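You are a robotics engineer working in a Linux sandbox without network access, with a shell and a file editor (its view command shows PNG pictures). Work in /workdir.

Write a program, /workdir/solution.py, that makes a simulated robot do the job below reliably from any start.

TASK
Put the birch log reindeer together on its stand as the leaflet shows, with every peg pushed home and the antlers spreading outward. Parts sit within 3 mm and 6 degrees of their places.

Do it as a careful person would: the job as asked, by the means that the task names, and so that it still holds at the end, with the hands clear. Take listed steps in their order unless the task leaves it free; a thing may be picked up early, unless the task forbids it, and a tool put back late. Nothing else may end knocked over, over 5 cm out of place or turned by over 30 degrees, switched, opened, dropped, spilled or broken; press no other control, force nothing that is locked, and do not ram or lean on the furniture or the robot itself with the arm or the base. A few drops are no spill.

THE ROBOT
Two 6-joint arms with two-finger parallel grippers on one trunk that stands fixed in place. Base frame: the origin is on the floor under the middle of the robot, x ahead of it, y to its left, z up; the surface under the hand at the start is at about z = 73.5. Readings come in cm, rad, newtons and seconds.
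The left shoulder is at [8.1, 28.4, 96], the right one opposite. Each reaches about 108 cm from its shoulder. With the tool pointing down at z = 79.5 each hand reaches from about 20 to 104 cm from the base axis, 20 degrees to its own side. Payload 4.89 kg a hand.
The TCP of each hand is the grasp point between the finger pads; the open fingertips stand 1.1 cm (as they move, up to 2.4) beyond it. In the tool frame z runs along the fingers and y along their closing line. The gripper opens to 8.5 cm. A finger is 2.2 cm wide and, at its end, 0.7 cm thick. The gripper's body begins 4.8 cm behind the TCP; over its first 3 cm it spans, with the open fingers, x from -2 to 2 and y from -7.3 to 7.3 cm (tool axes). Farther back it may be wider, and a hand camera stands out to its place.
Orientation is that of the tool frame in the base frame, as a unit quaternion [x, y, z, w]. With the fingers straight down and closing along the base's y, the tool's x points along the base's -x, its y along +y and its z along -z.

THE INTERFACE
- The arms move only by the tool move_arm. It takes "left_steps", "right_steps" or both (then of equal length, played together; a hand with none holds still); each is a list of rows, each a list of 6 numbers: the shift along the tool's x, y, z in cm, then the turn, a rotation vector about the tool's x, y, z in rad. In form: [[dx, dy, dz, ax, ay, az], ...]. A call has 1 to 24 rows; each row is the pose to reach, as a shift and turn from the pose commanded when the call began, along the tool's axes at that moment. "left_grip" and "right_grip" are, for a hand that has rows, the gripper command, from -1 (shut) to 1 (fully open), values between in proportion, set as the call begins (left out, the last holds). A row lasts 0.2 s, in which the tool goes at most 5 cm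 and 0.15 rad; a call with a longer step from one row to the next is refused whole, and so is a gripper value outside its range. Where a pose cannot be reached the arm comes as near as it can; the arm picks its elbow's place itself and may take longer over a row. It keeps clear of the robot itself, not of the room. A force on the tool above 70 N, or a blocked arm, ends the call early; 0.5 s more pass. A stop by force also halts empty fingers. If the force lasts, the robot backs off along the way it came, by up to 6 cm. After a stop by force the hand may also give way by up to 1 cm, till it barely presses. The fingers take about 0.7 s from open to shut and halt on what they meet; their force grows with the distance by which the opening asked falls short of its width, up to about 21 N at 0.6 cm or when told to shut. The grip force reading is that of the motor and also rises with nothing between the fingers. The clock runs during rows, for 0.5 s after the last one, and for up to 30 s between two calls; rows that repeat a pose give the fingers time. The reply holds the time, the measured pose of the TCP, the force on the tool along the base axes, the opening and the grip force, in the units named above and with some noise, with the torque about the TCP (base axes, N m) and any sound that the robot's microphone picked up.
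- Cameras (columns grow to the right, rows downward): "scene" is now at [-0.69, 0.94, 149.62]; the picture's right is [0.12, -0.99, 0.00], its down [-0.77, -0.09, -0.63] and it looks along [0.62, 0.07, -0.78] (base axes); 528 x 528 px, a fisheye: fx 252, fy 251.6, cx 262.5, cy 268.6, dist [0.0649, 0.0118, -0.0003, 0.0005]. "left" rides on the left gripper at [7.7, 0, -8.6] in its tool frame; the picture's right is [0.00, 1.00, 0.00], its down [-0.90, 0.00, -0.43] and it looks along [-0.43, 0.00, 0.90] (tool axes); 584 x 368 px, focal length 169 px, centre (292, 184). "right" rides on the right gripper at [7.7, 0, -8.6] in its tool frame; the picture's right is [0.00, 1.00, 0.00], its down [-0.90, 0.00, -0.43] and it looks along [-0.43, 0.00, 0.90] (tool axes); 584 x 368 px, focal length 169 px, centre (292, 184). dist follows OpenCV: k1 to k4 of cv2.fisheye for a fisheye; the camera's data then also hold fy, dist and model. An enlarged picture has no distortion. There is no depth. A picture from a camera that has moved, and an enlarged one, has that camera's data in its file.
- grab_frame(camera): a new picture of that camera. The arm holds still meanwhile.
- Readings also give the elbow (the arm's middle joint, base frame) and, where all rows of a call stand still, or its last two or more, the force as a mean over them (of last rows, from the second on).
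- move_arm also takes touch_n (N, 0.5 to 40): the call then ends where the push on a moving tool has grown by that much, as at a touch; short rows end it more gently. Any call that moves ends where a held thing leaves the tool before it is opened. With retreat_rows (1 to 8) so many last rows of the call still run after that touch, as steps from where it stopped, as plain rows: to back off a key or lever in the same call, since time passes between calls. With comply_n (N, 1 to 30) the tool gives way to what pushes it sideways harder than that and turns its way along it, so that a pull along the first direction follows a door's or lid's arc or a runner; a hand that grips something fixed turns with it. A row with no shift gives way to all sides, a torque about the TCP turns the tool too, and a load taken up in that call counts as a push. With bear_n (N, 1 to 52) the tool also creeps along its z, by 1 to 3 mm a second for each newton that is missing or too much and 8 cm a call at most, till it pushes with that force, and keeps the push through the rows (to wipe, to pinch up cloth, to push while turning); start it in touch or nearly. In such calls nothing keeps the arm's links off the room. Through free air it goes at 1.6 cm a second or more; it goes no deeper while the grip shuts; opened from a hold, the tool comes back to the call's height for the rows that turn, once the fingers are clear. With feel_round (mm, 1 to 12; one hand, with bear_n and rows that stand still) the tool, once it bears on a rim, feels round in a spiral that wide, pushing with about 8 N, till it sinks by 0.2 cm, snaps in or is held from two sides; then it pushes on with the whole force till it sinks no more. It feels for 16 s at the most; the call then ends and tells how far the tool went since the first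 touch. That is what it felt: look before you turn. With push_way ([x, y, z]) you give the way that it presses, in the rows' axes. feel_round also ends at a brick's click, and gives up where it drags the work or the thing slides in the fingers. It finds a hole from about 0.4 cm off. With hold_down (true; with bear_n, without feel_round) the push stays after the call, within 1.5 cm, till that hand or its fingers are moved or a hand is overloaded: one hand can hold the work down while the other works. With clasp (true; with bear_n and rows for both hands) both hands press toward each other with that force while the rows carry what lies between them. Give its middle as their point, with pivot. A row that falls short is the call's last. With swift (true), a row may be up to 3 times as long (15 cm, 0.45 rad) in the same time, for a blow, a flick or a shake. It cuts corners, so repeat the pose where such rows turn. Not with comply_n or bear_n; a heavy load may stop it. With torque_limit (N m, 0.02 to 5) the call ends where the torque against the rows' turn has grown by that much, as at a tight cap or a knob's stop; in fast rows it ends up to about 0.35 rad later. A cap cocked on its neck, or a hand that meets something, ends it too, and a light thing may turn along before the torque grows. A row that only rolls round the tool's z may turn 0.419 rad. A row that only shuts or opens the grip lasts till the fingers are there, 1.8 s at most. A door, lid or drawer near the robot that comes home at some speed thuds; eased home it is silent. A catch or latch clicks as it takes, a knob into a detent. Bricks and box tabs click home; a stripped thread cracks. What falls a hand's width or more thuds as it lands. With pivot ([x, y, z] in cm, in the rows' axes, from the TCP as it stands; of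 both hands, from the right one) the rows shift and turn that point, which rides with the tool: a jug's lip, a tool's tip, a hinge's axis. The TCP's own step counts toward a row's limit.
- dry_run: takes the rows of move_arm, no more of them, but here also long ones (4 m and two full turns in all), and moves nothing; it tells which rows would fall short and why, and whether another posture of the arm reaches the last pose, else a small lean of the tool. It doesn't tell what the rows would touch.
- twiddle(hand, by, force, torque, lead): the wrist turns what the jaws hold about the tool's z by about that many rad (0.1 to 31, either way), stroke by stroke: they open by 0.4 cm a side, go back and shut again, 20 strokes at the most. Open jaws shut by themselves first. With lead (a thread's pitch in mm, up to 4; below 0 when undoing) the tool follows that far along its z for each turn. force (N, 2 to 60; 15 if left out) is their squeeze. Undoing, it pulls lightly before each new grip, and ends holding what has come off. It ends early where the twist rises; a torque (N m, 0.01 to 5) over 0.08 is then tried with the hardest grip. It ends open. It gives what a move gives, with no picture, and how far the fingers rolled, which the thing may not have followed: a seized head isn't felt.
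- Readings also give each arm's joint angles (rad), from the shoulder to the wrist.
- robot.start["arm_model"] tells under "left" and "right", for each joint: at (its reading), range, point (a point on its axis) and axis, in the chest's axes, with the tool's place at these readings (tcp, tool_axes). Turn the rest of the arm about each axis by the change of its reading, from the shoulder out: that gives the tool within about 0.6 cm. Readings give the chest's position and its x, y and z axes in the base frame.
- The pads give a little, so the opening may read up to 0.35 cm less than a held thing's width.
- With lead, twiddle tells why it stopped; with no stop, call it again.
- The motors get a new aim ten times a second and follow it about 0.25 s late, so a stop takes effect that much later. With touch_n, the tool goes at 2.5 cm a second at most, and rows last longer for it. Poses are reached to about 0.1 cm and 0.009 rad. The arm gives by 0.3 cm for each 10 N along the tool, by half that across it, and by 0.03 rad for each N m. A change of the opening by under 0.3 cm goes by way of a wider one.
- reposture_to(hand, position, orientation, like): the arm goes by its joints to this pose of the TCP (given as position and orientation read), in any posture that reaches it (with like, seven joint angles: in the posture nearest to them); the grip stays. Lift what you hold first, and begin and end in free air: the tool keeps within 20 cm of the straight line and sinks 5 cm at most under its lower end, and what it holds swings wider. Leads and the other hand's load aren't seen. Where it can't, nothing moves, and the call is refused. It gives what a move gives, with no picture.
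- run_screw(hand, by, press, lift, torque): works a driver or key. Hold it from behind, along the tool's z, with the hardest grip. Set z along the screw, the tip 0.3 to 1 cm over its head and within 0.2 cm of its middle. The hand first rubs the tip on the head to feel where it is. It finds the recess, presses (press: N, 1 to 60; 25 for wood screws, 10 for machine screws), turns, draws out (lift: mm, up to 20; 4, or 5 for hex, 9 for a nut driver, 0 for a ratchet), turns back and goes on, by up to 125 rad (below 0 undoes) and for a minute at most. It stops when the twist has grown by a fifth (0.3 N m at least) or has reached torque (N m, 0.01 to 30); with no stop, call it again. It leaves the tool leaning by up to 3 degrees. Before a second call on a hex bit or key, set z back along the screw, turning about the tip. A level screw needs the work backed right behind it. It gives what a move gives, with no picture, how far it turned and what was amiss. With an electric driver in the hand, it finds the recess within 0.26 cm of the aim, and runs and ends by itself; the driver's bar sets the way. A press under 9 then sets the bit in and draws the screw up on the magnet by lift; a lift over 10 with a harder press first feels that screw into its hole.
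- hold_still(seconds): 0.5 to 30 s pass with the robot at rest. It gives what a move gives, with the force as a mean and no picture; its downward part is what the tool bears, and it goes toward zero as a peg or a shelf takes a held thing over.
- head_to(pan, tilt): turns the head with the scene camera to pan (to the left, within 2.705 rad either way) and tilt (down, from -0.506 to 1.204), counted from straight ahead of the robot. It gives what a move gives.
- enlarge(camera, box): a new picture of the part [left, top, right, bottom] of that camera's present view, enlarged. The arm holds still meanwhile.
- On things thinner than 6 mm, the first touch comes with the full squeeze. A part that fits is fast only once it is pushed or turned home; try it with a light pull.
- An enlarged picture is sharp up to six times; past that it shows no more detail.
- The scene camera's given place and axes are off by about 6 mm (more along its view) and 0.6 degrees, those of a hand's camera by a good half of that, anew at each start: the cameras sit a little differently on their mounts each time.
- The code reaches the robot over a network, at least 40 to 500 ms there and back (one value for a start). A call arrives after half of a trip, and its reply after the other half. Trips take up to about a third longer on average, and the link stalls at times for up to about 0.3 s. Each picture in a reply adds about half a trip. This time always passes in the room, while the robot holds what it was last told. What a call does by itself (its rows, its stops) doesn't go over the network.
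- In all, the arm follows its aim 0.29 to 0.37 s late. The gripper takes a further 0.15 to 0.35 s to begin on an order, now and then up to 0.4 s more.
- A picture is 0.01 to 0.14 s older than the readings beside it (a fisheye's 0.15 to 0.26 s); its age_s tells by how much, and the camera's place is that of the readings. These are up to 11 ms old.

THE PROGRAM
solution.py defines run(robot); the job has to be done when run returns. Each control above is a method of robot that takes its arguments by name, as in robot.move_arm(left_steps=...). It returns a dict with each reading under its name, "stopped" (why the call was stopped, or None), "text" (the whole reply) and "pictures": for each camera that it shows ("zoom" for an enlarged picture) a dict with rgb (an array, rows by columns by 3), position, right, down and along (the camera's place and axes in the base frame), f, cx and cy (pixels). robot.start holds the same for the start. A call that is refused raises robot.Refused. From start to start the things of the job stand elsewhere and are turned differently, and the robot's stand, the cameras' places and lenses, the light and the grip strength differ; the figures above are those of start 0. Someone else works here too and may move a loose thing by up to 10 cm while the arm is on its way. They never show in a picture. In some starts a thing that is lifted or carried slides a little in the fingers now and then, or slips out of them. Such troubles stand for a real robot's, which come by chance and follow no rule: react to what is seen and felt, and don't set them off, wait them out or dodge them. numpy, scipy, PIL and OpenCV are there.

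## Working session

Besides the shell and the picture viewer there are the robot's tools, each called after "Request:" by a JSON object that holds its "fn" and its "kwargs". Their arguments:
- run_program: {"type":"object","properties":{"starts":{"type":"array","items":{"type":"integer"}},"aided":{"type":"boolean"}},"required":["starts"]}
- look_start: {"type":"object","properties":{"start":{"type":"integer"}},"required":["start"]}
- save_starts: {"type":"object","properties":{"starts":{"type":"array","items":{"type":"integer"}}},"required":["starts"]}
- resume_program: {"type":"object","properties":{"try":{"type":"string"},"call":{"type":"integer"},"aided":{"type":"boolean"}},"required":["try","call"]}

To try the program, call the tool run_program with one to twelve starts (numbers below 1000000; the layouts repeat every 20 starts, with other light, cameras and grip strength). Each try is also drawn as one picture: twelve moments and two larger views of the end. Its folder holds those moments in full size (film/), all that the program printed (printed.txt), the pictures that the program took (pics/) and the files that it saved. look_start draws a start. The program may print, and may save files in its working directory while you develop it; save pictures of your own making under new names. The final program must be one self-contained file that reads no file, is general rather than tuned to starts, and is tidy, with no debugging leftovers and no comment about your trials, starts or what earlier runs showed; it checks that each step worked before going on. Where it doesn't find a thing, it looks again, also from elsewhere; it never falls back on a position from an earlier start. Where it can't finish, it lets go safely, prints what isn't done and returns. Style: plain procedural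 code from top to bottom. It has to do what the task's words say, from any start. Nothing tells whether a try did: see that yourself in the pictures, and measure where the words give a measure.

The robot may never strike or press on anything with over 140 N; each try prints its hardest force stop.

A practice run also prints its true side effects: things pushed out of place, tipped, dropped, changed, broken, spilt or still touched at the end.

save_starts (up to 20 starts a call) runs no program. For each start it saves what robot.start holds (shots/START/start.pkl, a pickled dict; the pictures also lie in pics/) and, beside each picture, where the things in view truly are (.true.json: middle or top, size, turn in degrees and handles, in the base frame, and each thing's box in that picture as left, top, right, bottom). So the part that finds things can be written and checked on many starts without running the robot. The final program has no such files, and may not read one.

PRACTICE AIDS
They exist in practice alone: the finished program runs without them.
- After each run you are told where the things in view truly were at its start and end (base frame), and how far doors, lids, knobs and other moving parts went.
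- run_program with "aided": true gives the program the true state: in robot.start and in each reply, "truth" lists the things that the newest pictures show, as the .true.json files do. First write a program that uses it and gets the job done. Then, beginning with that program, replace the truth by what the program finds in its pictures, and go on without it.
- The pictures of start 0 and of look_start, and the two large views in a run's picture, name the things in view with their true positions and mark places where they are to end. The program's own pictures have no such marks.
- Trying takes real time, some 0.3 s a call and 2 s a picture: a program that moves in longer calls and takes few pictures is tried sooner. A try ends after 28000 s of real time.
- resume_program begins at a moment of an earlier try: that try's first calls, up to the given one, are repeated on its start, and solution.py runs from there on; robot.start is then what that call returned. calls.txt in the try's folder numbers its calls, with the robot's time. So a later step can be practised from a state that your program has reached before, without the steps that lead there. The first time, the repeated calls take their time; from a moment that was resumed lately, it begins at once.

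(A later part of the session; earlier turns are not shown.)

```bash
cd /workdir; cat src/50_looking.py
```

```text
# ---------------------------------------------------------------- looking

CLEAR = 0.62
SURE = 0.55
LIKELY = 0.45
FAINT = 0.35
ON_LEVEL = (1.0, 1.0, 0, 0, 0, 10)
LYING = (1.0, 1.0, 0.1, 3, 3, 10)
LEANING = (1.0, 1.0, 0.3, 8, 8, 10)
ANYHOW = (0.7, 0.7, 0.7, 8, 8, 8)
WATCH_HEIGHT = TABLE_HEIGHT + 11


def camera_axes(shot):
    axes = np.eye(4)
    axes[:3, :3] = Rotation.from_matrix(np.c_[shot["right"], shot["down"], shot["along"]]).as_matrix()
    return axes


def eye_of(job, hand):
    return (tool_pose(job, hand) @ job.mounts[hand])[:3, 3]


def blind_view(job, camera, pose):
    """A camera's whole view from a pose, without an image."""
    shot = job.robot.start["pictures"][camera]
    return {"pose": pose, "f": shot["f"], "centre": np.array([shot["cx"], shot["cy"]]) - 0.5,
            "size": np.array(shot["rgb"].shape[1::-1]), "hiders": [], "carrier": np.eye(4)}


def pixel_box(job, camera, points):
    """The part of a camera's picture that shows some points."""
    if camera == "scene":
        view = blind_view(job, camera, job.head)
        bent = job.robot.start["pictures"]["scene"].get("dist", np.zeros(4))
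        local = apply(inverse(job.head), points)
        angle = np.arctan2(np.linalg.norm(local[:, :2], axis=1), local[:, 2])[:, None]
        places = view["centre"] + view["f"] * unit(local[:, :2]) * angle * np.polyval(np.r_[bent[::-1], 1], angle ** 2)
    else:
        view = blind_view(job, camera, tool_pose(job, camera) @ job.mounts[camera])
        places = project(view, points)
    low, high = places.min(axis=0), places.max(axis=0)
    half = view["size"] / 2 * np.clip(((high - low) / view["size"]).max(), 1 / 6, 1)
    middle = np.clip((low + high) / 2, half, view["size"] - half)
    return [int(value) for value in np.r_[middle - half, middle + half]]


def picture(job, camera, points=None):
    """A new view from a camera, enlarged around some points if these are given."""
    if camera != "scene" and job.settled is not job.reading:
        job.settled = call(job, "hold_still", seconds=0.5)
    if points is not None:
        shot = call(job, "enlarge", camera=camera, box=pixel_box(job, camera, points))["pictures"]["zoom"]
    elif camera == "scene":
        middle = job.robot.start["pictures"]["scene"]["rgb"].shape[0] / 2
        shot = call(job, "enlarge", camera=camera, box=[int(middle * part) for part in (0.4, 0.4, 1.6, 1.6)])["pictures"]["zoom"]
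    else:
        shot = call(job, "grab_frame", camera=camera)["pictures"][camera]
    view = {"image": cv2.GaussianBlur(shot["rgb"].astype(np.float32), (0, 0), 0.9), "f": shot["f"],
            "centre": np.array([shot["cx"], shot["cy"]]) - 0.5, "size": np.array(shot["rgb"].shape[1::-1]),
            "carrier": np.eye(4),
            "hiders": [body for hand in HANDS for body in (hand_bodies(job, hand)[0], upper_arm(job, hand))]}
    if camera == "scene":
        job.head = view["pose"] = job.head_error @ placed_at(camera_axes(shot), shot["position"])
    else:
        view["tool"] = placed_at(camera_axes(shot) @ inverse(CAMERA_AXES), job.reading[camera + "_position"])
        view["pose"] = view["tool"] @ job.mounts[camera]
    return view


def around(job, name, pose, margin):
    """The corners of a box around a thing at a pose."""
    corners = job.kinds[name].form["corners"]
    return apply(pose, box(*np.c_[corners.min(axis=0) - margin, corners.max(axis=0) + margin]))


def views_of(job, name, views):
    """Views in which all else that is known may hide a thing."""
    others = things(job, name)
    if job.held and job.held.name != name:
        others = others + hand_bodies(job, job.held.hand)[1:]
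    return [dict(view, hiders=view["hiders"] + others) for view in views]


def refit(job, name, views, spread, slack=0.3, enough=LIKELY):
    """Corrects a thing's pose from views; tells whether it was seen there."""
    form, views = job.kinds[name].form, views_of(job, name, views)
    pose, score = fit(form, job.poses[name], views, spread, slack)
    if score < CLEAR + 0.05:
        wider = fit(form, job.poses[name], views, spread, 2.2 * slack)
        pose, score = wider if wider[1] > score + 0.03 else (pose, score)
    if score >= enough:
        job.poses[name] = pose
    return score >= enough


def floor_under(job, name, points):
    """The height of what a part would lie on below each point: table, board, holder, stand or reindeer."""
    floors = [(piece, job.poses["board"]) for piece in job.kinds["board"].form["solids"]]
    floors += [(job.kinds[other].form["solids"][0], job.poses[other])
               for other in ["stand"] + [log for log in ("body", "head") if log in job.mounted and log != name]]
    floors += [(LEG_TOPS, job.poses["stand"])] * (name == "body")
    heights = np.full(len(points), job.poses["board"][2, 3] - BOARD_THICKNESS)
    for piece, pose in floors:
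        local = apply(inverse(pose), points)
        over = (local[:, 2] > piece["foot"]) & (height_over(piece, local * [1, 1, 0] + (piece["top"] - 0.01) * UP) < 0)
        heights[over] = np.maximum(heights[over], pose[2, 3] + piece["top"])
    return heights


def on_sight_line(eye, point, heights):
    return point + np.multiply.outer(heights - point[2], (eye - point) / (eye - point)[2])


def floors_in_sight(job, name, eye, point, reach):
    """The heights of the floors near a line of sight on which a part may lie."""
    sort, levels = job.kinds[name], TABLE_HEIGHT + np.arange(0, 20, 0.2)
    line = on_sight_line(eye, point, levels + apply(sort.rests[0], sort.middle)[2])
    under = np.array([floor_under(job, name, line + offset) for radius in (0.8, reach) for offset in ring(radius, sides=8)])
    return np.unique(under[np.abs(levels - under) < 0.15])


def headings(sort, rest, count):
    """A pose on a floor spun to so many headings, leaving out those that look alike."""
    poses = spins(count) @ rest
    twists = apart(poses[:, None], rest @ sort.alike)[1].min(axis=1)
    return poses[:1 + np.argmax(np.r_[twists[1:] < 6, True])]


def judge(form, pose, score, view):
    """How sure a fit is, given its weakest side and what of it is in sight, and how much of the view it explains."""
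    score = min(score, weakest_side(form, pose, view) + 0.15) * min(1.0, 0.15 + share_in_sight(form, pose, view))
    return score, (score - 0.25) * outline(form, pose, view)[2].sum() ** 0.5


def recognise(job, name, view, point):
    """The pose in which a loose part best explains a view toward a point, and its score."""
    sort, fallen = job.kinds[name], name in job.fallen
    view = without_known_edges(*views_of(job, name, [view]), point)
    eye, reach = view["pose"][:3, 3], max(3.0, 0.7 * sort.form["radius"])
    upright, lying = (sort.rests[:1], 36, reach / 10, ON_LEVEL), (sort.rests, 36, reach / 10, LYING)
    best, to_beat = (None, 0.0), 0.0
    for rests, count, cell, spread in (lying, (sort.leanings, 24, reach / 7, LEANING)) if fallen else (upright, lying):
        for floor in floors_in_sight(job, name, eye, point, reach):
            places = on_sight_line(eye, point, floor + np.array([apply(rest, sort.middle)[2] for rest in rests]))
            poses = np.vstack([shift(*place[:2], floor) @ headings(sort, rest, count) for place, rest in zip(places, rests)])
            for guess in slide_outlines(sort.form, poses, view, reach, cell, 6 + len(rests) // 20):
                pose, score = fit(sort.form, guess, [view], spread, cell)
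                borne = spread == LEANING or abs(floor_under(job, name, apply(pose, [sort.middle]))[0] - floor) < 0.1
                score, explained = judge(sort.form, pose, score, view) if borne and score > 0.25 else (0.0, 0.0)
                if explained > to_beat:
                    best, to_beat = (pose, score), explained
        if best[1] >= CLEAR + 0.08 * fallen:
            break
        to_beat *= 1.06
    return best


def fit_in_depth(job, name, sightings):
    """The pose that best explains several views at once, and its score. Each view comes with the pose that it suggests."""
    sort = job.kinds[name]
    views, guesses = [], []
    for view, pose in sightings:
        middle = apply(pose, sort.middle)
        views.append(without_known_edges(*views_of(job, name, [view]), middle))
        guesses += [shift(*depth * unit(middle - view["pose"][:3, 3])) @ pose for depth in (0, -0.8, 0.8, -1.6, 1.6)]
    pose = best_fit(sort.form, guesses, views, ANYHOW, 0.5)[0]
    return fit(sort.form, pose, views, ANYHOW, 0.2)


def seek_with(job, name, camera, tries, enough=LIKELY):
    """Enlarges the spots of a camera's view that have a part's tint; gives poses it may lie in, the likeliest first."""
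    sort, wide = job.kinds[name], picture(job, camera)
    wide["hiders"] += things(job, name, *("body", "head") * (sort.tint == "red"))
    size = sort.form["radius"]
    found = []
    for spot in tinted_spots(wide, job.poses["board"], job.poses["stand"], sort.tint, size)[:tries]:
        close = picture(job, camera, spot + box(*[(-size - 1.5, size + 1.5)] * 2, (-2, 2)))
        found.append(recognise(job, name, close, spot))
        if found[-1][1] >= CLEAR:
            break
    return [pose for pose, score in sorted(found, key=lambda entry: -entry[1]) if score >= enough]


def nearer_hand(point):
    return "left" if point[1] > 0 else "right"


def go_to_best(job, hand, offers, bodies):
    """Brings a hand to the cheapest of some offers (cost, pose) that it can get to; tells if there is one."""
    for _, pose in sorted(offers, key=lambda offer: offer[0]):
        if in_reach(job, hand, pose, bodies) and room(job, hand_bodies(job, hand, pose), bodies) > TRAVEL_ROOM + 0.2:
            poses = find_way(job, hand, pose)
            if poses:
                take_way(job, hand, poses)
                return True
    return False


def look_down_on(job, hand, point, distance, name=None, earlier=None):
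    """Brings a hand's camera over a point if it can, with a fallen part there well in sight and not as in an earlier view."""
    now = tool_pose(job, hand)
    heading = np.degrees(np.arctan2(-now[1, 0], -now[0, 0]))
    offers = []
    for rise, slant, twist in product((0, 6, 14, 22), (0, 30), range(-135, 181, 45)):
        pose = shift(*point) @ turn(z=heading + twist) @ DOWN @ turn(y=-slant) @ shift(-1.0, 0, -distance - rise)
        view = dict(blind_view(job, hand, pose @ job.mounts[hand]), hiders=things(job, name))
        cost = rise / 5 + slant / 20 + abs(twist) / 180
        if name in job.fallen:
            cost -= 8 * np.log(outline(job.kinds[name].form, job.poses[name], view)[2].sum() + 0.1)
        if earlier:
            cost += max(0, 4 - angle_between(earlier["pose"][:3, 3] - point, view["pose"][:3, 3] - point) / 8)
        offers.append((cost, pose))
    return go_to_best(job, hand, offers, things(job))


def find_fixtures(job):
    """Finds the stand, the board with its holders and the leaflet with the head camera."""
    top = TABLE_HEIGHT + BOARD_THICKNESS + STAND_HEIGHT

    def locate(name, poses, view, reach, enough=0.3):
        form = job.kinds[name].form
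        guesses = slide_outlines(form, poses, view, reach, 0.6, 3)
        pose, score = best_fit(form, guesses, [view], ON_LEVEL, 0.6)
        if score >= enough:
            job.poses[name] = pose
        return score >= enough

    for pan, tilt in ((0.0, 1.0), (0.4, 0.95), (-0.4, 0.95), (0.0, 0.75)):
        job.poses, job.head_error = {}, np.eye(4)
        call(job, "head_to", pan=pan, tilt=tilt)
        call(job, "hold_still", seconds=0.5)
        view = picture(job, "scene")
        eye, sight = view["pose"][:3, 3], view["pose"][:3, 2]
        middle = shift(*eye + sight * (top - eye[2]) / sight[2])
        if not locate("stand", [middle @ spin for spin in spins(36)[:18]], view, 27, LIKELY):
            continue
        under = job.poses["stand"] @ shift(z=-STAND_HEIGHT)
        if not locate("board", [under @ turn(z=a + b) for a in (0, 180) for b in range(-6, 7, 3)], view, 12):
            continue
        if locate("leaflet", [job.poses["board"] @ shift(y=16) @ turn(z=a) for a in range(-15, 16, 3)], view, 9):
            job.poses["stand"] = most_like(job.poses["stand"], job.poses["board"], job.kinds["stand"].alike)
            return
    raise Trouble("the stand, the board and the leaflet are not all to be seen")


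def most_like(pose, model, alike):
    """Of the poses in which a thing looks the same, the one that is turned most like a model."""
    return min((pose @ each for each in alike), key=lambda each: apart(each, model)[1])


def sight_holes(job, hand):
    """Views of the stand from several poses of a hand, each with the pixel places of the four holes."""
    stand = job.kinds["stand"].form
    hole = shape([box(*[(-0.01, 0.01)] * 3)], [(ring(0.41), UP)])
    sightings = []
    for twist, tilt, point in ((0, 0, (-2, 0, 19)), (0, 25, (-1, 0, 11)), (70, 0, (0, 0, 8)), (0, -22, (0, 0, 11)),
                               (-70, 0, (-1, 0, 10)), (0, 0, (-2, -20 * SIDE[hand], 10))):
        pose = shift(*job.poses["stand"][:3, 3]) @ turn(z=twist) @ turn(y=tilt) @ DOWN @ inverse(shift(*point))
        poses = find_way(job, hand, pose)
        if poses is None:
            continue
        take_way(job, hand, poses)
        view = picture(job, hand, apply(job.poses["stand"], ring(1) * [10, 6.5, 0]))
        levels = [shift(z=0.6 * step) @ job.poses["stand"] for step in range(-3, 4)]
        guesses = slide_outlines(stand, levels, view, 3.0, 0.3, 5)
        seen = best_fit(stand, guesses, [view], (1, 1, 0.5, 0, 0, 2), 0.3)[0]
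        holes = [fit(hole, seen @ shift(*place), [view], (0.2, 0.2, 0, 0, 0, 0), 0.08) for place in LEG_HOLES]
        if min(score for _, score in holes) >= LIKELY:
            sightings.append((hand, view, np.array([project(view, found[:3, 3]) for found, _ in holes])))
    if len(sightings) < 4:
        raise Trouble(f"the {hand} camera has not seen the stand's holes often enough")
    return sightings


def calibrate(job):
    """Finds how the hand cameras sit on their mounts, and with that where the stand truly is."""
    sightings = []
    for hand in HANDS:
        sightings += sight_holes(job, hand)
        park(job, hand)

    def unpack(values):
        mounts = {hand: job.mounts[hand] @ from_row(values[6 * i:6 * i + 6]) for i, hand in enumerate(HANDS)}
        return mounts, nudged(job.poses["stand"], np.r_[values[12:15], 0, 0, values[15]])

    def misses(values):
        mounts, stand = unpack(values)
        seen = [project(dict(view, pose=view["tool"] @ mounts[hand]), apply(stand, LEG_HOLES)) - places
                for hand, view, places in sightings]
        return np.r_[np.ravel(seen), values[:12] * np.tile([1, 1, 1, 30, 30, 30], 2)]

    solution = least_squares(misses, np.zeros(16), loss="soft_l1")
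    if np.median(np.abs(solution.fun)) > 1.0:
        raise Trouble("the hand cameras' views of the stand do not agree")
    job.mounts, stand = unpack(solution.x)
    correction = stand @ inverse(job.poses["stand"])
    job.head_error = correction @ job.head_error
    job.poses = {name: correction @ pose for name, pose in job.poses.items()}


def measure_fixtures(job):
    """Measures the board and the leaflet with the hand cameras, and corrects the head camera by the board."""
    views = []
    for hand in HANDS:
        if not look_down_on(job, hand, job.poses["stand"][:3, 3] + [0, 20 * SIDE[hand], 0], 20.0):
            raise Trouble(f"the {hand} hand finds no place to look at the board from")
        views.append(picture(job, hand))
        park(job, hand)
    for name in ("board", "leaflet"):
        form, guess = job.kinds[name].form, job.poses[name]
        guesses = [pose for view in views for pose in slide_outlines(form, [guess], view, 3.6, 0.3, 1)]
        job.poses[name], score = best_fit(form, guesses + [guess], views_of(job, name, views), ON_LEVEL, 0.6)
        if score < LIKELY:
            raise Trouble(f"the hand cameras cannot make out the {name}")
    board, wide = job.poses["board"], views_of(job, "board", [picture(job, "scene")])
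    seen, score = fit(job.kinds["board"].form, board, wide, (0.7, 0.7, 0.7, 0.7, 0.7, 0.7), 0.8)
    if score >= LIKELY:
        job.head_error = board @ inverse(seen) @ job.head_error


def watch(job, hand, seat, bodies, hiders, own_eye=None):
    """Brings a hand to where its camera sees a seat and the most of some bodies, across another eye's sight."""
    point, side = bodies[0][1][:3, 3], SIDE[hand]
    now, standing = tool_pose(job, hand), things(job) + hiders
    offers = []
    for spin, across, (out, down) in product(spins(18), (1, -1), ((20, 5), (23, 10))):
        pose = shift(*point) @ spin @ DOWN @ inverse(shift(-2, across * out, max(down, WATCH_HEIGHT - point[2])))
        away = unit(pose[:2, 3] - point[:2])
        if side * away[1] < -0.1 or apart(pose, now)[1] > 125:
            continue
        view = blind_view(job, hand, pose @ job.mounts[hand])
        seen = 1.0 if (inverse(seat) @ view["pose"])[2, 3] > 0 else 0.1
        for form, at in bodies:
            others = [body for body in standing + bodies if body[1] is not at]
            seen *= outline(form, at, dict(view, hiders=others))[2].sum() + 1
        if own_eye is not None:
            seen *= np.sin(np.radians(angle_between(own_eye - point, view["pose"][:3, 3] - point))) ** 2
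        offers.append((0.02 * out + 0.002 * apart(pose, now)[1] - 0.3 * side * away[1] - np.log(seen + 1e-6), pose))
    if not go_to_best(job, hand, offers, standing):
        raise Trouble(f"the {hand} hand finds no place to watch from")
```

```bash
cd /workdir; cat src/60_handling.py
```

```text
# ---------------------------------------------------------------- where the parts are and belong


def planned_pose(job, name):
    """Where a thing stands in the finished reindeer."""
    if name == "stand":
        return job.poses["stand"]
    return planned_pose(job, job.steps[name].host) @ job.steps[name].seat


def seat_of(job, name):
    """Where a part belongs: on its host as last seen, and square with the stand."""
    step = job.steps[name]
    return placed_at(planned_pose(job, name), (job.poses[step.host] @ step.seat)[:3, 3])


def home_of(job, name):
    """A part's seat in the board's holders, if it has one."""
    home = job.steps[name].home
    return None if home is None else job.poses["board"] @ home


def seats_for(job, name):
    """The seats that a part can be in by now."""
    host = job.steps[name].host
    seats = [seat_of(job, name) if host == "stand" or host in job.mounted else None, home_of(job, name)]
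    return [seat for seat in seats if seat is not None]


def is_in(job, name, seat):
    """Whether a part's peg is in a seat, however deep."""
    distance, twist = apart(most_like(job.poses[name], seat, job.kinds[name].alike), seat)
    return distance < job.kinds[name].peg and twist < 20


def seat_it_is_in(job, name):
    """The holder or the place on the reindeer that a part's peg is in, or None if it lies loose."""
    return next((seat for seat in seats_for(job, name) if is_in(job, name, seat)), None)


def follow_stand(job):
    """Looks whether the stand is still in its place. If it has been moved, what is mounted has gone with it."""
    form, last = job.kinds["stand"].form, job.poses["stand"]
    views = views_of(job, "stand", [picture(job, "scene", around(job, "stand", last, 10))])
    guesses = slide_outlines(form, [last @ turn(z=angle) for angle in range(-30, 31, 5)], views[0], 12, 0.4, 3)
    pose, score = best_fit(form, [last] + guesses, views, ON_LEVEL, 0.5, SURE)
    distance, twist = apart(pose, last)
    if score < LIKELY or distance < 0.6 and twist < 4:
        return
    hand = nearer_hand(pose[:3, 3])
    if look_down_on(job, hand, pose[:3, 3], 26.0):
        pose, score = fit(form, pose, [picture(job, hand, around(job, "stand", pose, 2))], ON_LEVEL, 0.5)
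        if score >= LIKELY:
            job.poses["stand"] = pose
            job.poses.update({name: planned_pose(job, name) for name in job.mounted})
        park(job, hand)


def find_loose_parts(job):
    """Looks with the head camera for the parts that are neither in a holder nor mounted."""
    for name in job.steps:
        if name not in job.mounted and (name not in job.poses or seat_it_is_in(job, name) is None):
            for pose in seek_with(job, name, "scene", 4)[:1]:
                job.poses[name] = pose


def whereabouts(job, name):
    """Poses that a part may be in: as last seen and near there, in its seats, and wherever a camera finds it."""
    last = job.poses.pop(name, None)
    if last is not None:
        yield last
        yield from seek_with(job, name, nearer_hand(last[:3, 3]), 2)
    yield from seats_for(job, name)
    for enough in (LIKELY, FAINT):
        withdraw(job)
        yield from seek_with(job, name, "scene", 5, enough)[:3]
        for x, y in product((-10, 10, -30, 30), (-10, 8)):
            point = apply(job.poses["board"], [x, y, 0])
            park(job, OTHER[nearer_hand(point)])
            if look_down_on(job, nearer_hand(point), point, 26.0):
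                yield from seek_with(job, name, nearer_hand(point), 3, enough)[:2]
        job.fallen.add(name)


def look_at(job, hand, name, distance, enough, earlier=None):
    """Measures a part from above, to agree with an earlier view; gives the view, or None if the part is not there."""
    last, middle = job.poses[name], apply(job.poses[name], job.kinds[name].middle)
    if not look_down_on(job, hand, middle, distance, name, earlier):
        return None
    view = picture(job, hand, around(job, name, last, distance / 10))
    in_seat = ((0.4, 0.4, 0.4, 5, 5, 5), 0.4, SURE) if name in job.fallen else ((0.4, 0.4, 0, 2, 2, 2), 0.4, LIKELY)
    if seat_it_is_in(job, name) is not None and refit(job, name, [view], *in_seat):
        return view
    pose, score = recognise(job, name, view, middle)
    if earlier and score >= FAINT:
        pose, score = fit_in_depth(job, name, [(earlier, last), (view, pose)])
    if score < enough:
        return None
    job.poses[name] = pose
    return view


def still_there(job, hand, name, earlier):
    """Measures a part anew from where a hand is now; tells whether nothing speaks against an earlier view."""
    form, view = job.kinds[name].form, picture(job, hand, around(job, name, job.poses[name], 1.0))
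    new, = views_of(job, name, [view])
    if share_in_sight(form, job.poses[name], new) < 0.25:
        return True
    spread = (0.3, 0.3, 0.3, 5, 5, 5) if name in job.fallen else (0.3, 0.3, 0.1, 3, 3, 5)
    return refit(job, name, [earlier, view], spread, 0.15) and \
        fit(form, job.poses[name], [new], (0.05, 0.05, 0, 0, 0, 1), 0.05)[1] >= LIKELY


def close_in_on(job, name):
    """Finds a part and measures it and its neighbours from close above, a fallen one first from afar. Gives the view."""
    form = job.kinds[name].form
    for pose in whereabouts(job, name):
        job.poses[name], hand = pose, nearer_hand(pose[:3, 3])
        park(job, OTHER[hand])
        if name in job.fallen:
            from_afar = look_at(job, hand, name, 22.0, FAINT)
            view = from_afar and look_at(job, hand, name, 11.0, LIKELY, from_afar)
        else:
            view = look_at(job, hand, name, 11.0, SURE)
        if not view:
            del job.poses[name]
            continue
        near = [other for other in job.steps if other in job.poses and other != name and seat_it_is_in(job, other) is None
                and room_between([(form, job.poses[name])], [(job.kinds[other].form, job.poses[other])], 9) < 9]
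        for other in near:
            refit(job, other, [picture(job, hand, around(job, other, job.poses[other], 2.0))], ON_LEVEL, 0.5, SURE)
        return view
    raise Trouble(f"the {name} is nowhere to be seen")


# ---------------------------------------------------------------- taking a part


def free_opening(job, pose, width, gaps, bodies, needed):
    """The widest opening with which the fingers come to a pose and go from it clear of the bodies, or None."""
    if room(job, [(gripper_shape(job, width), pose)], bodies) < needed:
        return None
    for gap in gaps:
        hand = gripper_shape(job, width + 2 * gap)
        if all(room(job, [(hand, pose @ shift(z=-back))], bodies) >= needed for back in (0, 1, 2, 3.5, 5)):
            return min(width + 2 * gap, WIDEST)
    return None


def grasps_on(job, name, pose):
    """The ways to take a part in a pose with the fingertips off the floor: tool poses in its frame, widths, costs."""
    grasps, widths, depths, costs = job.kinds[name].grasps
    tools = pose @ grasps
    across, closing, along, height = tools[:, 2].T
    lowest = height + depths * along - 1.1 * np.abs(across) - (widths / 2 + 0.72) * np.abs(closing)
    floor, = floor_under(job, name, apply(pose, [job.kinds[name].middle]))
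    short = np.maximum(floor + 0.13 - lowest, 0) / np.maximum(-along, 0.1)
    keep = (lean(tools) < 77) & (np.abs(closing) < 0.75) & (short < depths)
    grasps = grasps.copy()
    grasps[:, :3, 3] += grasps[:, :3, 2] * (depths - short - fingertip(widths))[:, None]
    return grasps[keep], widths[keep], (costs + 0.3 * short)[keep]


def awkwardness(hand, tools, model=DOWN):
    """The costs of tool poses: for leaning, above all toward the robot or the hand's own side, and for turning."""
    backward = np.maximum(-tools[..., 0, 2], 0) + np.maximum(SIDE[hand] * tools[..., 1, 2], 0)
    return np.where(lean(tools) < 95, (lean(tools) / 20) ** 2 + 4 * backward + apart(tools, model)[1] / 200, np.inf)


def can_end(job, hand, tool, width, bodies, needed):
    """Whether a hand can let go at a pose and get away from it."""
    return free_opening(job, tool, width, (0.3,), bodies, needed) is not None and \
        all(in_reach(job, hand, pose, bodies) for pose in (tool, shift(z=4) @ tool @ shift(z=-6)))


def plans_for(job, hand, name, pose, ends, end_costs=0.0, patience=250):
    """Ways for a hand to take a part from a pose to one of several others, the best first."""
    form, others = job.kinds[name].form, things(job, name)
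    grasps, widths, costs = grasps_on(job, name, pose)
    starts, endings = pose @ grasps, ends @ grasps[:, None]
    costs = (costs + awkwardness(hand, starts, tool_pose(job, hand)))[:, None] + awkwardness(hand, endings) + end_costs
    costs[(endings @ shift(z=-8))[..., 2, 3] < job.poses["board"][2, 3] + 3] = np.inf
    order = np.argsort(costs, axis=None)[:np.isfinite(costs).sum()]
    for needed in (0.3, 0.1):
        openings, endable = {}, {}
        for i, j in zip(*np.unravel_index(order, costs.shape)):
            key = (widths[i], *endings[i, j, :3].round(1).ravel())
            if len(openings) + len(endable) > patience:
                break
            if not endable.get(key, True):
                continue
            if i not in openings:
                wide = free_opening(job, shift(z=needed - 0.1) @ starts[i], widths[i], (1.1, 0.7, 0.35), others, needed)
                fits = wide and room_between([(gripper_shape(job, widths[i] + 0.5), starts[i])], [(form, pose)]) > 0
                openings[i] = wide if fits and in_reach(job, hand, starts[i], others) else None
            if openings[i] and key not in endable:
                endable[key] = can_end(job, hand, endings[i, j], widths[i], others, needed)
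            if openings[i] and endable[key]:
                yield SimpleNamespace(hand=hand, grasp=grasps[i], width=widths[i], wide=openings[i], end=ends[j], cost=costs[i, j])
                openings[i] = None


def approach(job, name, ends, end_costs=0.0):
    """Brings a hand before a grasp with which a part can go to one of some poses. Gives the plan, or None."""
    pose = job.poses[name]
    nearer = nearer_hand(pose[:3, 3])
    for hand in (nearer, OTHER[nearer]):
        for plan in islice(plans_for(job, hand, name, pose, ends, end_costs), 10):
            park(job, OTHER[hand])
            set_opening(job, hand, plan.wide)
            poses = find_way(job, hand, pose @ plan.grasp @ shift(z=-5), pose @ plan.grasp)
            if poses:
                take_way(job, hand, poses)
                return plan
    return None


def pick(job, name, plan, view):
    """Takes a part from before its grasp and lifts it clear."""
    hand = plan.hand
    if not still_there(job, hand, name, view):
        raise Trouble(f"the {name} has moved")
    stopped = slide(job, hand, job.poses[name] @ plan.grasp, touch_n=5)
    if stopped and apart(tool_pose(job, hand), job.poses[name] @ plan.grasp)[0] < 0.35:
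        stopped = slide(job, hand, tool_pose(job, hand) @ shift(z=-0.15))
    if stopped or not still_there(job, hand, name, view):
        slide(job, hand, tool_pose(job, hand) @ shift(z=-5))
        raise Trouble(f"the fingers did not get round the {name}: {stopped or 'it has moved'}")
    holder = seat_it_is_in(job, name)
    set_opening(job, hand, 0)
    if abs(opening(job, hand) - plan.width + 0.1) > 0.35:
        set_opening(job, hand, plan.wide)
        slide(job, hand, tool_pose(job, hand) @ shift(z=-5))
        raise Trouble(f"the fingers did not close on the {name} as they should")
    job.held = SimpleNamespace(hand=hand, name=name, width=plan.width, pose=inverse(plan.grasp))
    del job.poses[name]
    if holder is not None:
        slide(job, hand, shift(*holder[:3, 2] * (job.kinds[name].peg + HOVER)) @ tool_pose(job, hand), 0.5, touch_n=10)
    headroom = room(job, hand_bodies(job, hand, shift(z=2.3) @ tool_pose(job, hand)), things(job)) > CLOSE_ROOM
    slide(job, hand, shift(z=2.3 if headroom else 0.7) @ tool_pose(job, hand), touch_n=10)
    check_hold(job)


# ---------------------------------------------------------------- putting a part in or down

IN_HAND = (0.4, 0.1, 0.5, 3, 8, 3)
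FLAT_IN_HAND = (0.4, 0, 0.5, 0, 8, 0)
HOVER = 1.3
HOME = 0.14


def measure_held(job, views):
    """Measures how the part sits in the fingers, from views of its own hand's camera and the other's."""
    held = job.held
    form = job.kinds[held.name].form
    carried = [dict(view, carrier=views[0]["tool"]) for view in views_of(job, held.name, views)]
    spread = FLAT_IN_HAND if held.width < 0.7 else IN_HAND
    pose, score = fit(form, held.pose, carried, spread)
    if score < SURE or apart(pose, held.pose)[0] > 0.3:
        slips = [shift(x, 0, z) @ shift(z=1) @ turn(y=pitch) @ shift(z=-1) @ held.pose
                 for x, pitch, z in product((0, -0.7, 0.7), (0, -15, 15), (0, 0.7, 1.4, 2.1))]
        pose, score = best_fit(form, [pose] + slips, carried, spread, 0.4, CLEAR + 0.05)
    if score < LIKELY - 0.05:
        raise Trouble(f"the {held.name} cannot be made out in the fingers")
    held.pose = pose


def measure_host(job, host, views, pushed=None):
    """Measures a mounted part within its play; a push from the side may have tipped it further. Tells if it is seen."""
    planned = planned_pose(job, host)
    if host == "stand":
        guesses, spread = [planned], (0.15, 0.15, 0, 0, 0, 0)
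    elif pushed is None:
        guesses, spread = [planned, job.poses[host]], (0.15, 0.15, 0, 1, 1, 3)
    else:
        guesses, spread = [shift(*give * (pushed + 0.2 * UP)) @ planned for give in np.arange(0, 1.1, 0.25)], (0.15, 0.15, 0.1, 3, 3, 3)
    pose, score = best_fit(job.kinds[host].form, guesses, views_of(job, host, views), spread, 0.2)
    if score >= FAINT:
        job.poses[host] = pose
    return score >= FAINT


def carry_to(job, ends, offset):
    """Carries the held part to an offset from the handiest of some poses, and tells which of them that is."""
    held = job.held
    tools = ends @ inverse(held.pose)
    costs = awkwardness(held.hand, tools)
    handy = (i for needed in (0.3, 0.1, -0.1) for i in np.argsort(costs)[:np.isfinite(costs).sum()]
             if can_end(job, held.hand, tools[i], held.width, things(job), needed))
    for i in islice(handy, 12):
        poses = find_way(job, held.hand, shift(*offset) @ tools[i], tools[i])
        if poses:
            take_way(job, held.hand, poses)
            return i
    raise Trouble(f"there is no way to carry the {held.name} to its place")


def settle_at(job, hand, target):
    """Moves a hand to a pose near by, and again while the arm's play leaves it beside that pose."""
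    for _ in range(4):
        if slide(job, hand, target, 0.4, touch_n=3) or apart(tool_pose(job, hand), target)[0] < 0.055:
            return


def push_home(job, seat, host=None):
    """Lines the held part up with a seat by sight and pushes it in; draws it back and tries anew if it catches.

    seat gives the seat's pose from what is known now. A host is measured at each look, as it has some play.
    """
    held = job.held
    hand, name, sort, outward = held.hand, held.name, job.kinds[held.name], seat()[:3, 2]
    alike = sort.alike[carry_to(job, seat() @ sort.alike, outward * (sort.peg + HOVER + 0.7))]

    def tool_at(height, beside=np.eye(4)):
        return seat() @ shift(z=height) @ beside @ alike @ inverse(held.pose)

    def part():
        return tool_pose(job, hand) @ held.pose @ inverse(alike)

    def height():
        return (inverse(seat()) @ part())[2, 3]

    def push_to(end, force):
        start, way = tool_pose(job, hand), np.arange(0.1, max(height() - end, 0.1) + 0.05, 0.1)
        follow(job, hand, [shift(*-outward * depth) @ start for depth in way], touch_n=force)

    def look(at_part=True, at_host=True):
        points = np.vstack([around(job, name, part(), 0.6), apply(seat(), box((-2, 2), (-2, 2), (-2, 0)))])
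        views = [picture(job, camera, points) for camera in (hand, OTHER[hand])]
        check_hold(job)
        if at_part:
            measure_held(job, views)
        if at_host and host and not measure_host(job, host, views, None if outward[2] > 0.5 else -outward):
            raise Trouble(f"the {host} is not where it was")

    def push_down():
        """A peg that catches on the rim is lifted and set on a little differently; one that jams is straightened."""
        for offset, twist in zip([(0, 0, 0)] * 3 + list(ring(0.08, sides=4)), cycle((0, 1, -1))):
            beside = shift(*offset) @ turn(z=twist * np.degrees(0.14 / sort.form["radius"]))
            settle_at(job, hand, tool_at(sort.peg + 0.25, beside) if height() > sort.peg - 0.3 else tool_at(height()))
            push_to(-0.3, 6.0)
            look(at_host=False)
            if height() < HOME:
                break

    def push_sideways():
        """Such a push tips the reindeer before it is felt, so it goes by sight and a little at a time."""
        settle_at(job, hand, tool_at(sort.peg + 0.2))
        for stage in (sort.peg - 0.4, 0.45, -0.1, -0.15):
            push_to(stage, 2.0)
            look(at_part=stage > 0.5)
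            if not 0.08 < height() < max(stage, 0.15) + 0.2:
                break

    own_hand, load = hand_bodies(job, hand)
    watched = [load] + ([(job.kinds[host].form, job.poses[host])] if host else [])
    watch(job, OTHER[hand], seat(), watched, [own_hand], eye_of(job, hand))
    for _ in range(12):
        for _ in range(4):
            look()
            distance, twist = apart(tool_pose(job, hand), tool_at(sort.peg + HOVER))
            if distance < 0.9 and twist < 3:
                break
            travel(job, hand, tool_at(sort.peg + HOVER))
        if outward[2] > 0.5:
            push_down()
        else:
            push_sideways()
        if height() < HOME:
            return
        slide(job, hand, shift(*outward * (sort.peg + HOVER - height())) @ tool_pose(job, hand), 0.5)
        check_hold(job)
    raise Trouble(f"the {name} does not go in")


def let_go(job):
    """Opens the fingers as far as there is room and draws the hand back, first away from what is close beside them."""
    held, others = job.held, things(job)
    tool = tool_pose(job, held.hand)
    set_opening(job, held.hand, free_opening(job, tool, held.width, (0.8, 0.5), others, 0.1) or held.width + 0.6)
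    job.poses[held.name], job.held = tool @ held.pose, None
    out = max((tool @ shift(x=aside) for aside in (0, -0.4, 0.4)),
              key=lambda pose: room_between(hand_bodies(job, held.hand, pose), others, 0.3))
    if not np.allclose(out, tool):
        slide(job, held.hand, out, touch_n=5)
    slide(job, held.hand, out @ shift(z=-5.5), touch_n=5)


def free_space(job, name, points):
    """How far points are from the nearest edge of any thing but one, seen from above."""
    edges = np.vstack([apply(pose, form["probes"]) for form, pose in things(job, name)])
    return KDTree(edges[:, :2]).query(points[..., :2])[0]


def resting_places(job, name, pose):
    """Poses on a roomy spot of the board near a part: those in which it stays put, and turned as it is now."""
    sort, spots = job.kinds[name], apply(job.poses["board"], box(range(-36, 37, 3), range(-12, 7, 3), [0]))
    spot = spots[np.argmax(free_space(job, name, spots).clip(max=12) - 0.08 * np.linalg.norm(spots - pose[:3, 3], axis=1))]
    rests = sort.firm_rests + poses_on_floor(sort.form, sort.middle, sort.alike, [-pose[2, :3]])
    return np.array([shift(*spot) @ spin @ rest for rest in rests for spin in spins(8)])


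def lower_and_let_go(job, most):
    """Lowers the held part till it touches down, and lets go."""
    job.fallen.add(job.held.name)
    slide(job, job.held.hand, shift(z=-most) @ tool_pose(job, job.held.hand), 0.4, touch_n=3)
    let_go(job)


def put_back(job):
    """Frees the hand: the part goes back into its holder if it has one, or else onto the board."""
    name, hand = job.held.name, job.held.hand
    try:
        if home_of(job, name) is not None:
            push_home(job, lambda: home_of(job, name))
            job.fallen.discard(name)
            return let_go(job)
    except Trouble as trouble:
        print(f"The {name} does not go into its holder: {trouble}.")
    try:
        if job.held:
            park(job, OTHER[hand])
            carry_to(job, resting_places(job, name, hand_bodies(job, hand)[1][1]), 2.5 * UP)
    except Trouble as trouble:
        print(f"The {name} does not get to a free spot: {trouble}.")
    if job.held:
        lower_and_let_go(job, tool_pose(job, hand)[2, 3] - TABLE_HEIGHT)


def drag_clear(job, name):
    """Draws a part that the fingers cannot get round toward free space, with the shut fingertips pressed on its top."""
    sort, pose = job.kinds[name], job.poses[name]
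    points, middle = apply(pose, sort.form["probes"]), apply(pose, sort.middle)
    way = max(ring(1, sides=16), key=lambda way: sum(free_space(job, name, points + step * way).min() for step in (1, 2, 3)))
    top = shift(*middle[:2] - 0.4 * way[:2], points[:, 2].max()) @ turn(z=np.degrees(np.arctan2(way[1], way[0])))
    hand, others = nearer_hand(middle), things(job, name)
    tools = [top @ turn(z=spin) @ DOWN @ shift(z=-fingertip(0)) for spin in (180, 0, 90, -90)]
    offers = [(i, shift(z=6) @ tool) for i, tool in enumerate(tools) if free_opening(job, tool, 0, [0.1], others, 0.1)]
    park(job, OTHER[hand])
    set_opening(job, hand, 0)
    if not go_to_best(job, hand, offers, things(job)):
        raise Trouble(f"there is no way to take the {name}")
    job.fallen.add(name)
    if slide(job, hand, shift(z=middle[2] - top[2, 3] - 6) @ tool_pose(job, hand), 0.4, touch_n=2):
        slide(job, hand, shift(*2.6 * way) @ tool_pose(job, hand), 0.2, bear_n=3)
    slide(job, hand, shift(z=4) @ tool_pose(job, hand))


def turn_over(job, name, view):
    """Moves a part that lies badly: into its holder, or to a free spot and onto a handier side."""
    sort, home = job.kinds[name], home_of(job, name)
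    plan = home is not None and not is_in(job, name, home) and approach(job, name, home @ sort.alike)
    if plan:
        pick(job, name, plan, view)
        return put_back(job)
    places, seats = resting_places(job, name, job.poses[name]), seat_of(job, name) @ sort.alike
    onward = [next(plans_for(job, nearer_hand(place[:3, 3]), name, place, seats, patience=12), None) for place in places]
    plan = approach(job, name, places, np.array([60.0 if each is None else each.cost for each in onward]))
    if not plan:
        return drag_clear(job, name)
    pick(job, name, plan, view)
    carry_to(job, plan.end[None], 2.5 * UP)
    lower_and_let_go(job, 4.0)


def sits_right(job, name):
    """Whether both hand cameras, as they stand, show a part to be home on its host."""
    host, last = job.steps[name].host, job.poses[name]
    views = [picture(job, camera, around(job, name, seat_of(job, name), 1.5)) for camera in HANDS]
    if host in ("body", "head"):
        measure_host(job, host, views)
    job.poses[name] = seat = seat_of(job, name)
    play, sway = {"body": (0.1, 3), "head": (0.08, 3), "nose": (0.02, 0)}.get(name, (0.01, 3))
    if not refit(job, name, views, np.r_[play + 0.2 * np.abs(seat[:3, 2]), sway, sway, sway], 0.25):
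        job.poses[name] = last
        return False
    distance, twist = apart(job.poses[name], seat)
    return distance < 0.2 + play and twist < 8
```

```bash
cd /workdir; cat src/70_run.py; cat sm fl lg dr res.sh res2.sh ed.py; ls runs/040_start67 runs/040_start67/film
```

```text
# ---------------------------------------------------------------- the job

MOST_TRIES = 20
MOST_REPEATS = 5


def new_job(robot):
    """All that is known and done so far."""
    sorts = kit()
    steps = {name: SimpleNamespace(sort=sort, host=host, seat=seat, home=home)
             for name, sort, host, seat, home in leaflet_steps()}
    return SimpleNamespace(
        robot=robot, reading=robot.start, settled=None, grippers={},
        arms={hand: read_arm(robot.start, hand) for hand in HANDS},
        mounts={hand: shift(*CAMERA_PLACE) @ CAMERA_AXES for hand in HANDS}, head=None, head_error=np.eye(4),
        steps=steps, kinds={**sorts, **{name: sorts[step.sort] for name, step in steps.items()}},
        poses={}, held=None, mounted=[], fallen=set(), shaken=False)


def survey(job):
    """Finds all things on the board and calibrates the hand cameras."""
    for tries_left in (2, 1, 0):
        try:
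            for hand in HANDS:
                slide(job, hand, placed_at(tool_pose(job, hand), [*tool_pose(job, hand)[:2, 3], 110]), 3.0)
                park(job, hand)
            find_fixtures(job)
            calibrate(job)
            measure_fixtures(job)
            break
        except Trouble as trouble:
            if not tries_left:
                raise
            print(f"Setback: {trouble}.")
    job.poses.update({name: home_of(job, name) for name, step in job.steps.items() if step.home is not None})
    find_loose_parts(job)


def tick_off(job, name):
    """Notes that a part is home. After the last one the whole work is to be looked over."""
    job.mounted.append(name)
    job.shaken = len(job.mounted) == len(job.steps)


def mount(job, name, view):
    """Takes a part, pushes it into its place and checks that it stays there. One that lies badly is only turned over."""
    plan = approach(job, name, seat_of(job, name) @ job.kinds[name].alike)
    if not plan:
        return turn_over(job, name, view)
    pick(job, name, plan, view)
    job.shaken = True
    push_home(job, lambda: seat_of(job, name), job.steps[name].host)
    let_go(job)
    if not sits_right(job, name):
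        job.fallen.add(name)
        raise Trouble(f"the {name} does not sit right")
    tick_off(job, name)


def is_home(job, name):
    """Looks at a part's place from both sides and tells whether it sits right there."""
    seat = seat_of(job, name)
    watch(job, "left", seat, [(job.kinds[name].form, seat)], [])
    watch(job, "right", seat, [(job.kinds[name].form, seat)], [], eye_of(job, "left"))
    return sits_right(job, name)


def inspect(job):
    """Looks the reindeer over from the top down. A part that carries one which is home is home too."""
    borne, legs = set(), [name for name, step in job.steps.items() if step.sort == "leg"]
    for name in reversed([name for name in job.steps if name in job.mounted]):
        if name in borne or is_home(job, name):
            borne.update(legs if name == "body" else [job.steps[name].host])
        else:
            print(f"The {name} is no longer home.")
            job.mounted.remove(name)
            job.fallen.add(name)
    job.shaken = False


def square_head(job):
    """Closes the fingers gently on the head if the play of the pegs has let it turn or point to one side."""
    square = planned_pose(job, "head")
    if apart(job.poses["head"], square)[1] < 3 and abs((inverse(square) @ job.poses["nose"])[1, 3]) < 0.2:
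        return
    job.poses["head"] = square
    plan = approach(job, "head", square[None])
    if not plan:
        return
    job.shaken = True
    if not slide(job, plan.hand, square @ plan.grasp, touch_n=3):
        settle_at(job, plan.hand, square @ plan.grasp)
        set_opening(job, plan.hand, plan.width - 0.2)
        set_opening(job, plan.hand, plan.wide)
    slide(job, plan.hand, square @ plan.grasp @ shift(z=-5), touch_n=5)


def lies_on_work(job, name):
    """Whether a part touches what is mounted, so that this cannot be looked over before it is taken off."""
    mounted = [(job.kinds[other].form, job.poses[other]) for other in job.mounted]
    return room_between([(job.kinds[name].form, job.poses[name])], mounted) < 0.5


def recover(job):
    """Frees the hands after a setback and sees where the stand and the loose parts are now."""
    try:
        if job.held:
            put_back(job)
        withdraw(job)
        follow_stand(job)
        find_loose_parts(job)
    except Trouble as trouble:
        print(f"After that, {trouble}.")


def assemble(job):
    """Mounts the parts in the leaflet's order, and looks the work over after a setback and at the end."""
    furthest, tries, setbacks = 0, 0, []
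    while job.shaken or len(job.mounted) < len(job.steps):
        furthest, tries = (len(job.mounted), 1) if len(job.mounted) > furthest else (furthest, tries + 1)
        if tries > MOST_TRIES or setbacks and setbacks.count(setbacks[-1]) > MOST_REPEATS:
            raise Trouble("the work does not get any further")
        name = next((name for name in job.steps if name not in job.mounted), None)
        try:
            view = name and close_in_on(job, name)
            if name and is_in(job, name, seat_of(job, name)) and is_home(job, name):
                tick_off(job, name)
            elif not job.shaken:
                mount(job, name, view)
            elif name and lies_on_work(job, name):
                turn_over(job, name, view)
            else:
                inspect(job)
                if len(job.mounted) == len(job.steps) and tries < 4:
                    square_head(job)
        except Trouble as trouble:
            print(f"Setback: {trouble}.")
            setbacks.append((name, str(trouble)))
            recover(job)


def run(robot):
    job = new_job(robot)
    try:
        survey(job)
        assemble(job)
    except Trouble as trouble:
        print(f"Stopping: {trouble}.")
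    try:
        withdraw(job)
    except Trouble as trouble:
        print(f"The hands are not both parked: {trouble}.")
    missing = [name for name in job.steps if name not in job.mounted]
    print("Not done: " + ", ".join(missing) + "." if missing else "The reindeer is complete.")
#!/bin/bash
for r in /workdir/runs/$1*; do echo $(basename $r) $(grep -c ' sits .* True' $r/log.txt) ok; grep -h '!!\| sits .* False\|end$' $r/log.txt | sed 's/  */ /g; s/\[ /[/g; s/ \]/]/g; s/ plan.*//' | cut -c1-170; done
#!/bin/bash
# fl RUN FROMCALL TOCALL
awk -v a=$2 -v b=$3 '{n=substr($3,2)+0; if(n>=a&&n<=b) print}' /workdir/runs/$1/log.txt | grep -v " pic \| park \|'touch_n': 3}" | sed 's/  */ /g; s/\[ /[/g; s/ \]/]/g; s/^ //; s/STOP stopped in row \([0-9]*\) ([a-z ]*):\(.\{22\}\).*/STOP \1\2/; s/ F \[[^]]*\]//; s/-0\. /0 /g; s/0\. /0 /g' | cut -d' ' -f3- | cut -c1-150
#!/bin/bash
# lg RUN [from-pattern] [all]
f=/workdir/runs/$1/log.txt
if [ -n "$3" ]; then g=' pic '; else g=' pic \| move \| park '; fi
sed -n "/${2:-.}/,\$p" $f | grep -v "$g" | sed 's/  */ /g; s/\[ /[/g; s/ \]/]/g' | cut -c1-200
#!/bin/bash
for r in /workdir/runs/$1*; do echo == $(basename $r); grep -h '!!\|PICKED\|FOUND\|FORCED\|turn_over\|drag_clear\| depth\|end$' $r/log.txt | grep -v "left the fingers" | sed 's/  */ /g; s/\[ /[/g; s/ \]/]/g; s/^ *[0-9.]* //' | cut -c1-130; done
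#!/bin/bash
cd /workdir
python -c "
import base64;print('_CALL=$2\n_STATE=',base64.b64encode(open('runs/$1/state_$2.pkl','rb').read()))" > /tmp/state.py
./build.sh /tmp/state.py
#!/bin/bash
# res2.sh RUN STATECALL CALL "python patch on st, V"
cd /workdir
python - <<PY > /tmp/state.py
import base64,pickle
st=pickle.load(open('runs/$1/state_$2.pkl','rb')); V=pickle.load(open('runs/$1/dbg.pkl','rb'))['views']
$4
print('_CALL=$3\n_STATE=',base64.b64encode(pickle.dumps(st)))
print('''$5''')
PY
./build.sh /tmp/state.py
def sub(f,*pairs):
    f='/workdir/src/'+[x for x in __import__('os').listdir('/workdir/src') if x.startswith(str(f))][0]
    s=open(f).read()
    for a,b in zip(pairs[::2],pairs[1::2]):
        assert s.count(a)==1,(f,s.count(a),a)
        s=s.replace(a,b)
    open(f,'w').write(s)
runs/040_start67:
calls.txt
dbg.pkl
film
film.png
log.txt
pics
printed.txt
solution.py
state_115.pkl
state_151.pkl
state_225.pkl
state_286.pkl
state_321.pkl
state_360.pkl
state_403.pkl
state_429.pkl
state_445.pkl
state_487.pkl
state_524.pkl
state_552.pkl
state_567.pkl
state_572.pkl
state_579.pkl
state_603.pkl
state_608.pkl
state_613.pkl
state_618.pkl
state_623.pkl
state_628.pkl
state_633.pkl
state_80.pkl

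runs/040_start67/film:
00_0s.png
01_36s.png
02_73s.png
03_100s.png
04_142s.png
05_200s.png
06_279s.png
07_387s.png
08_539s.png
09_631s.png
10_741s.png
11_856s.png
```

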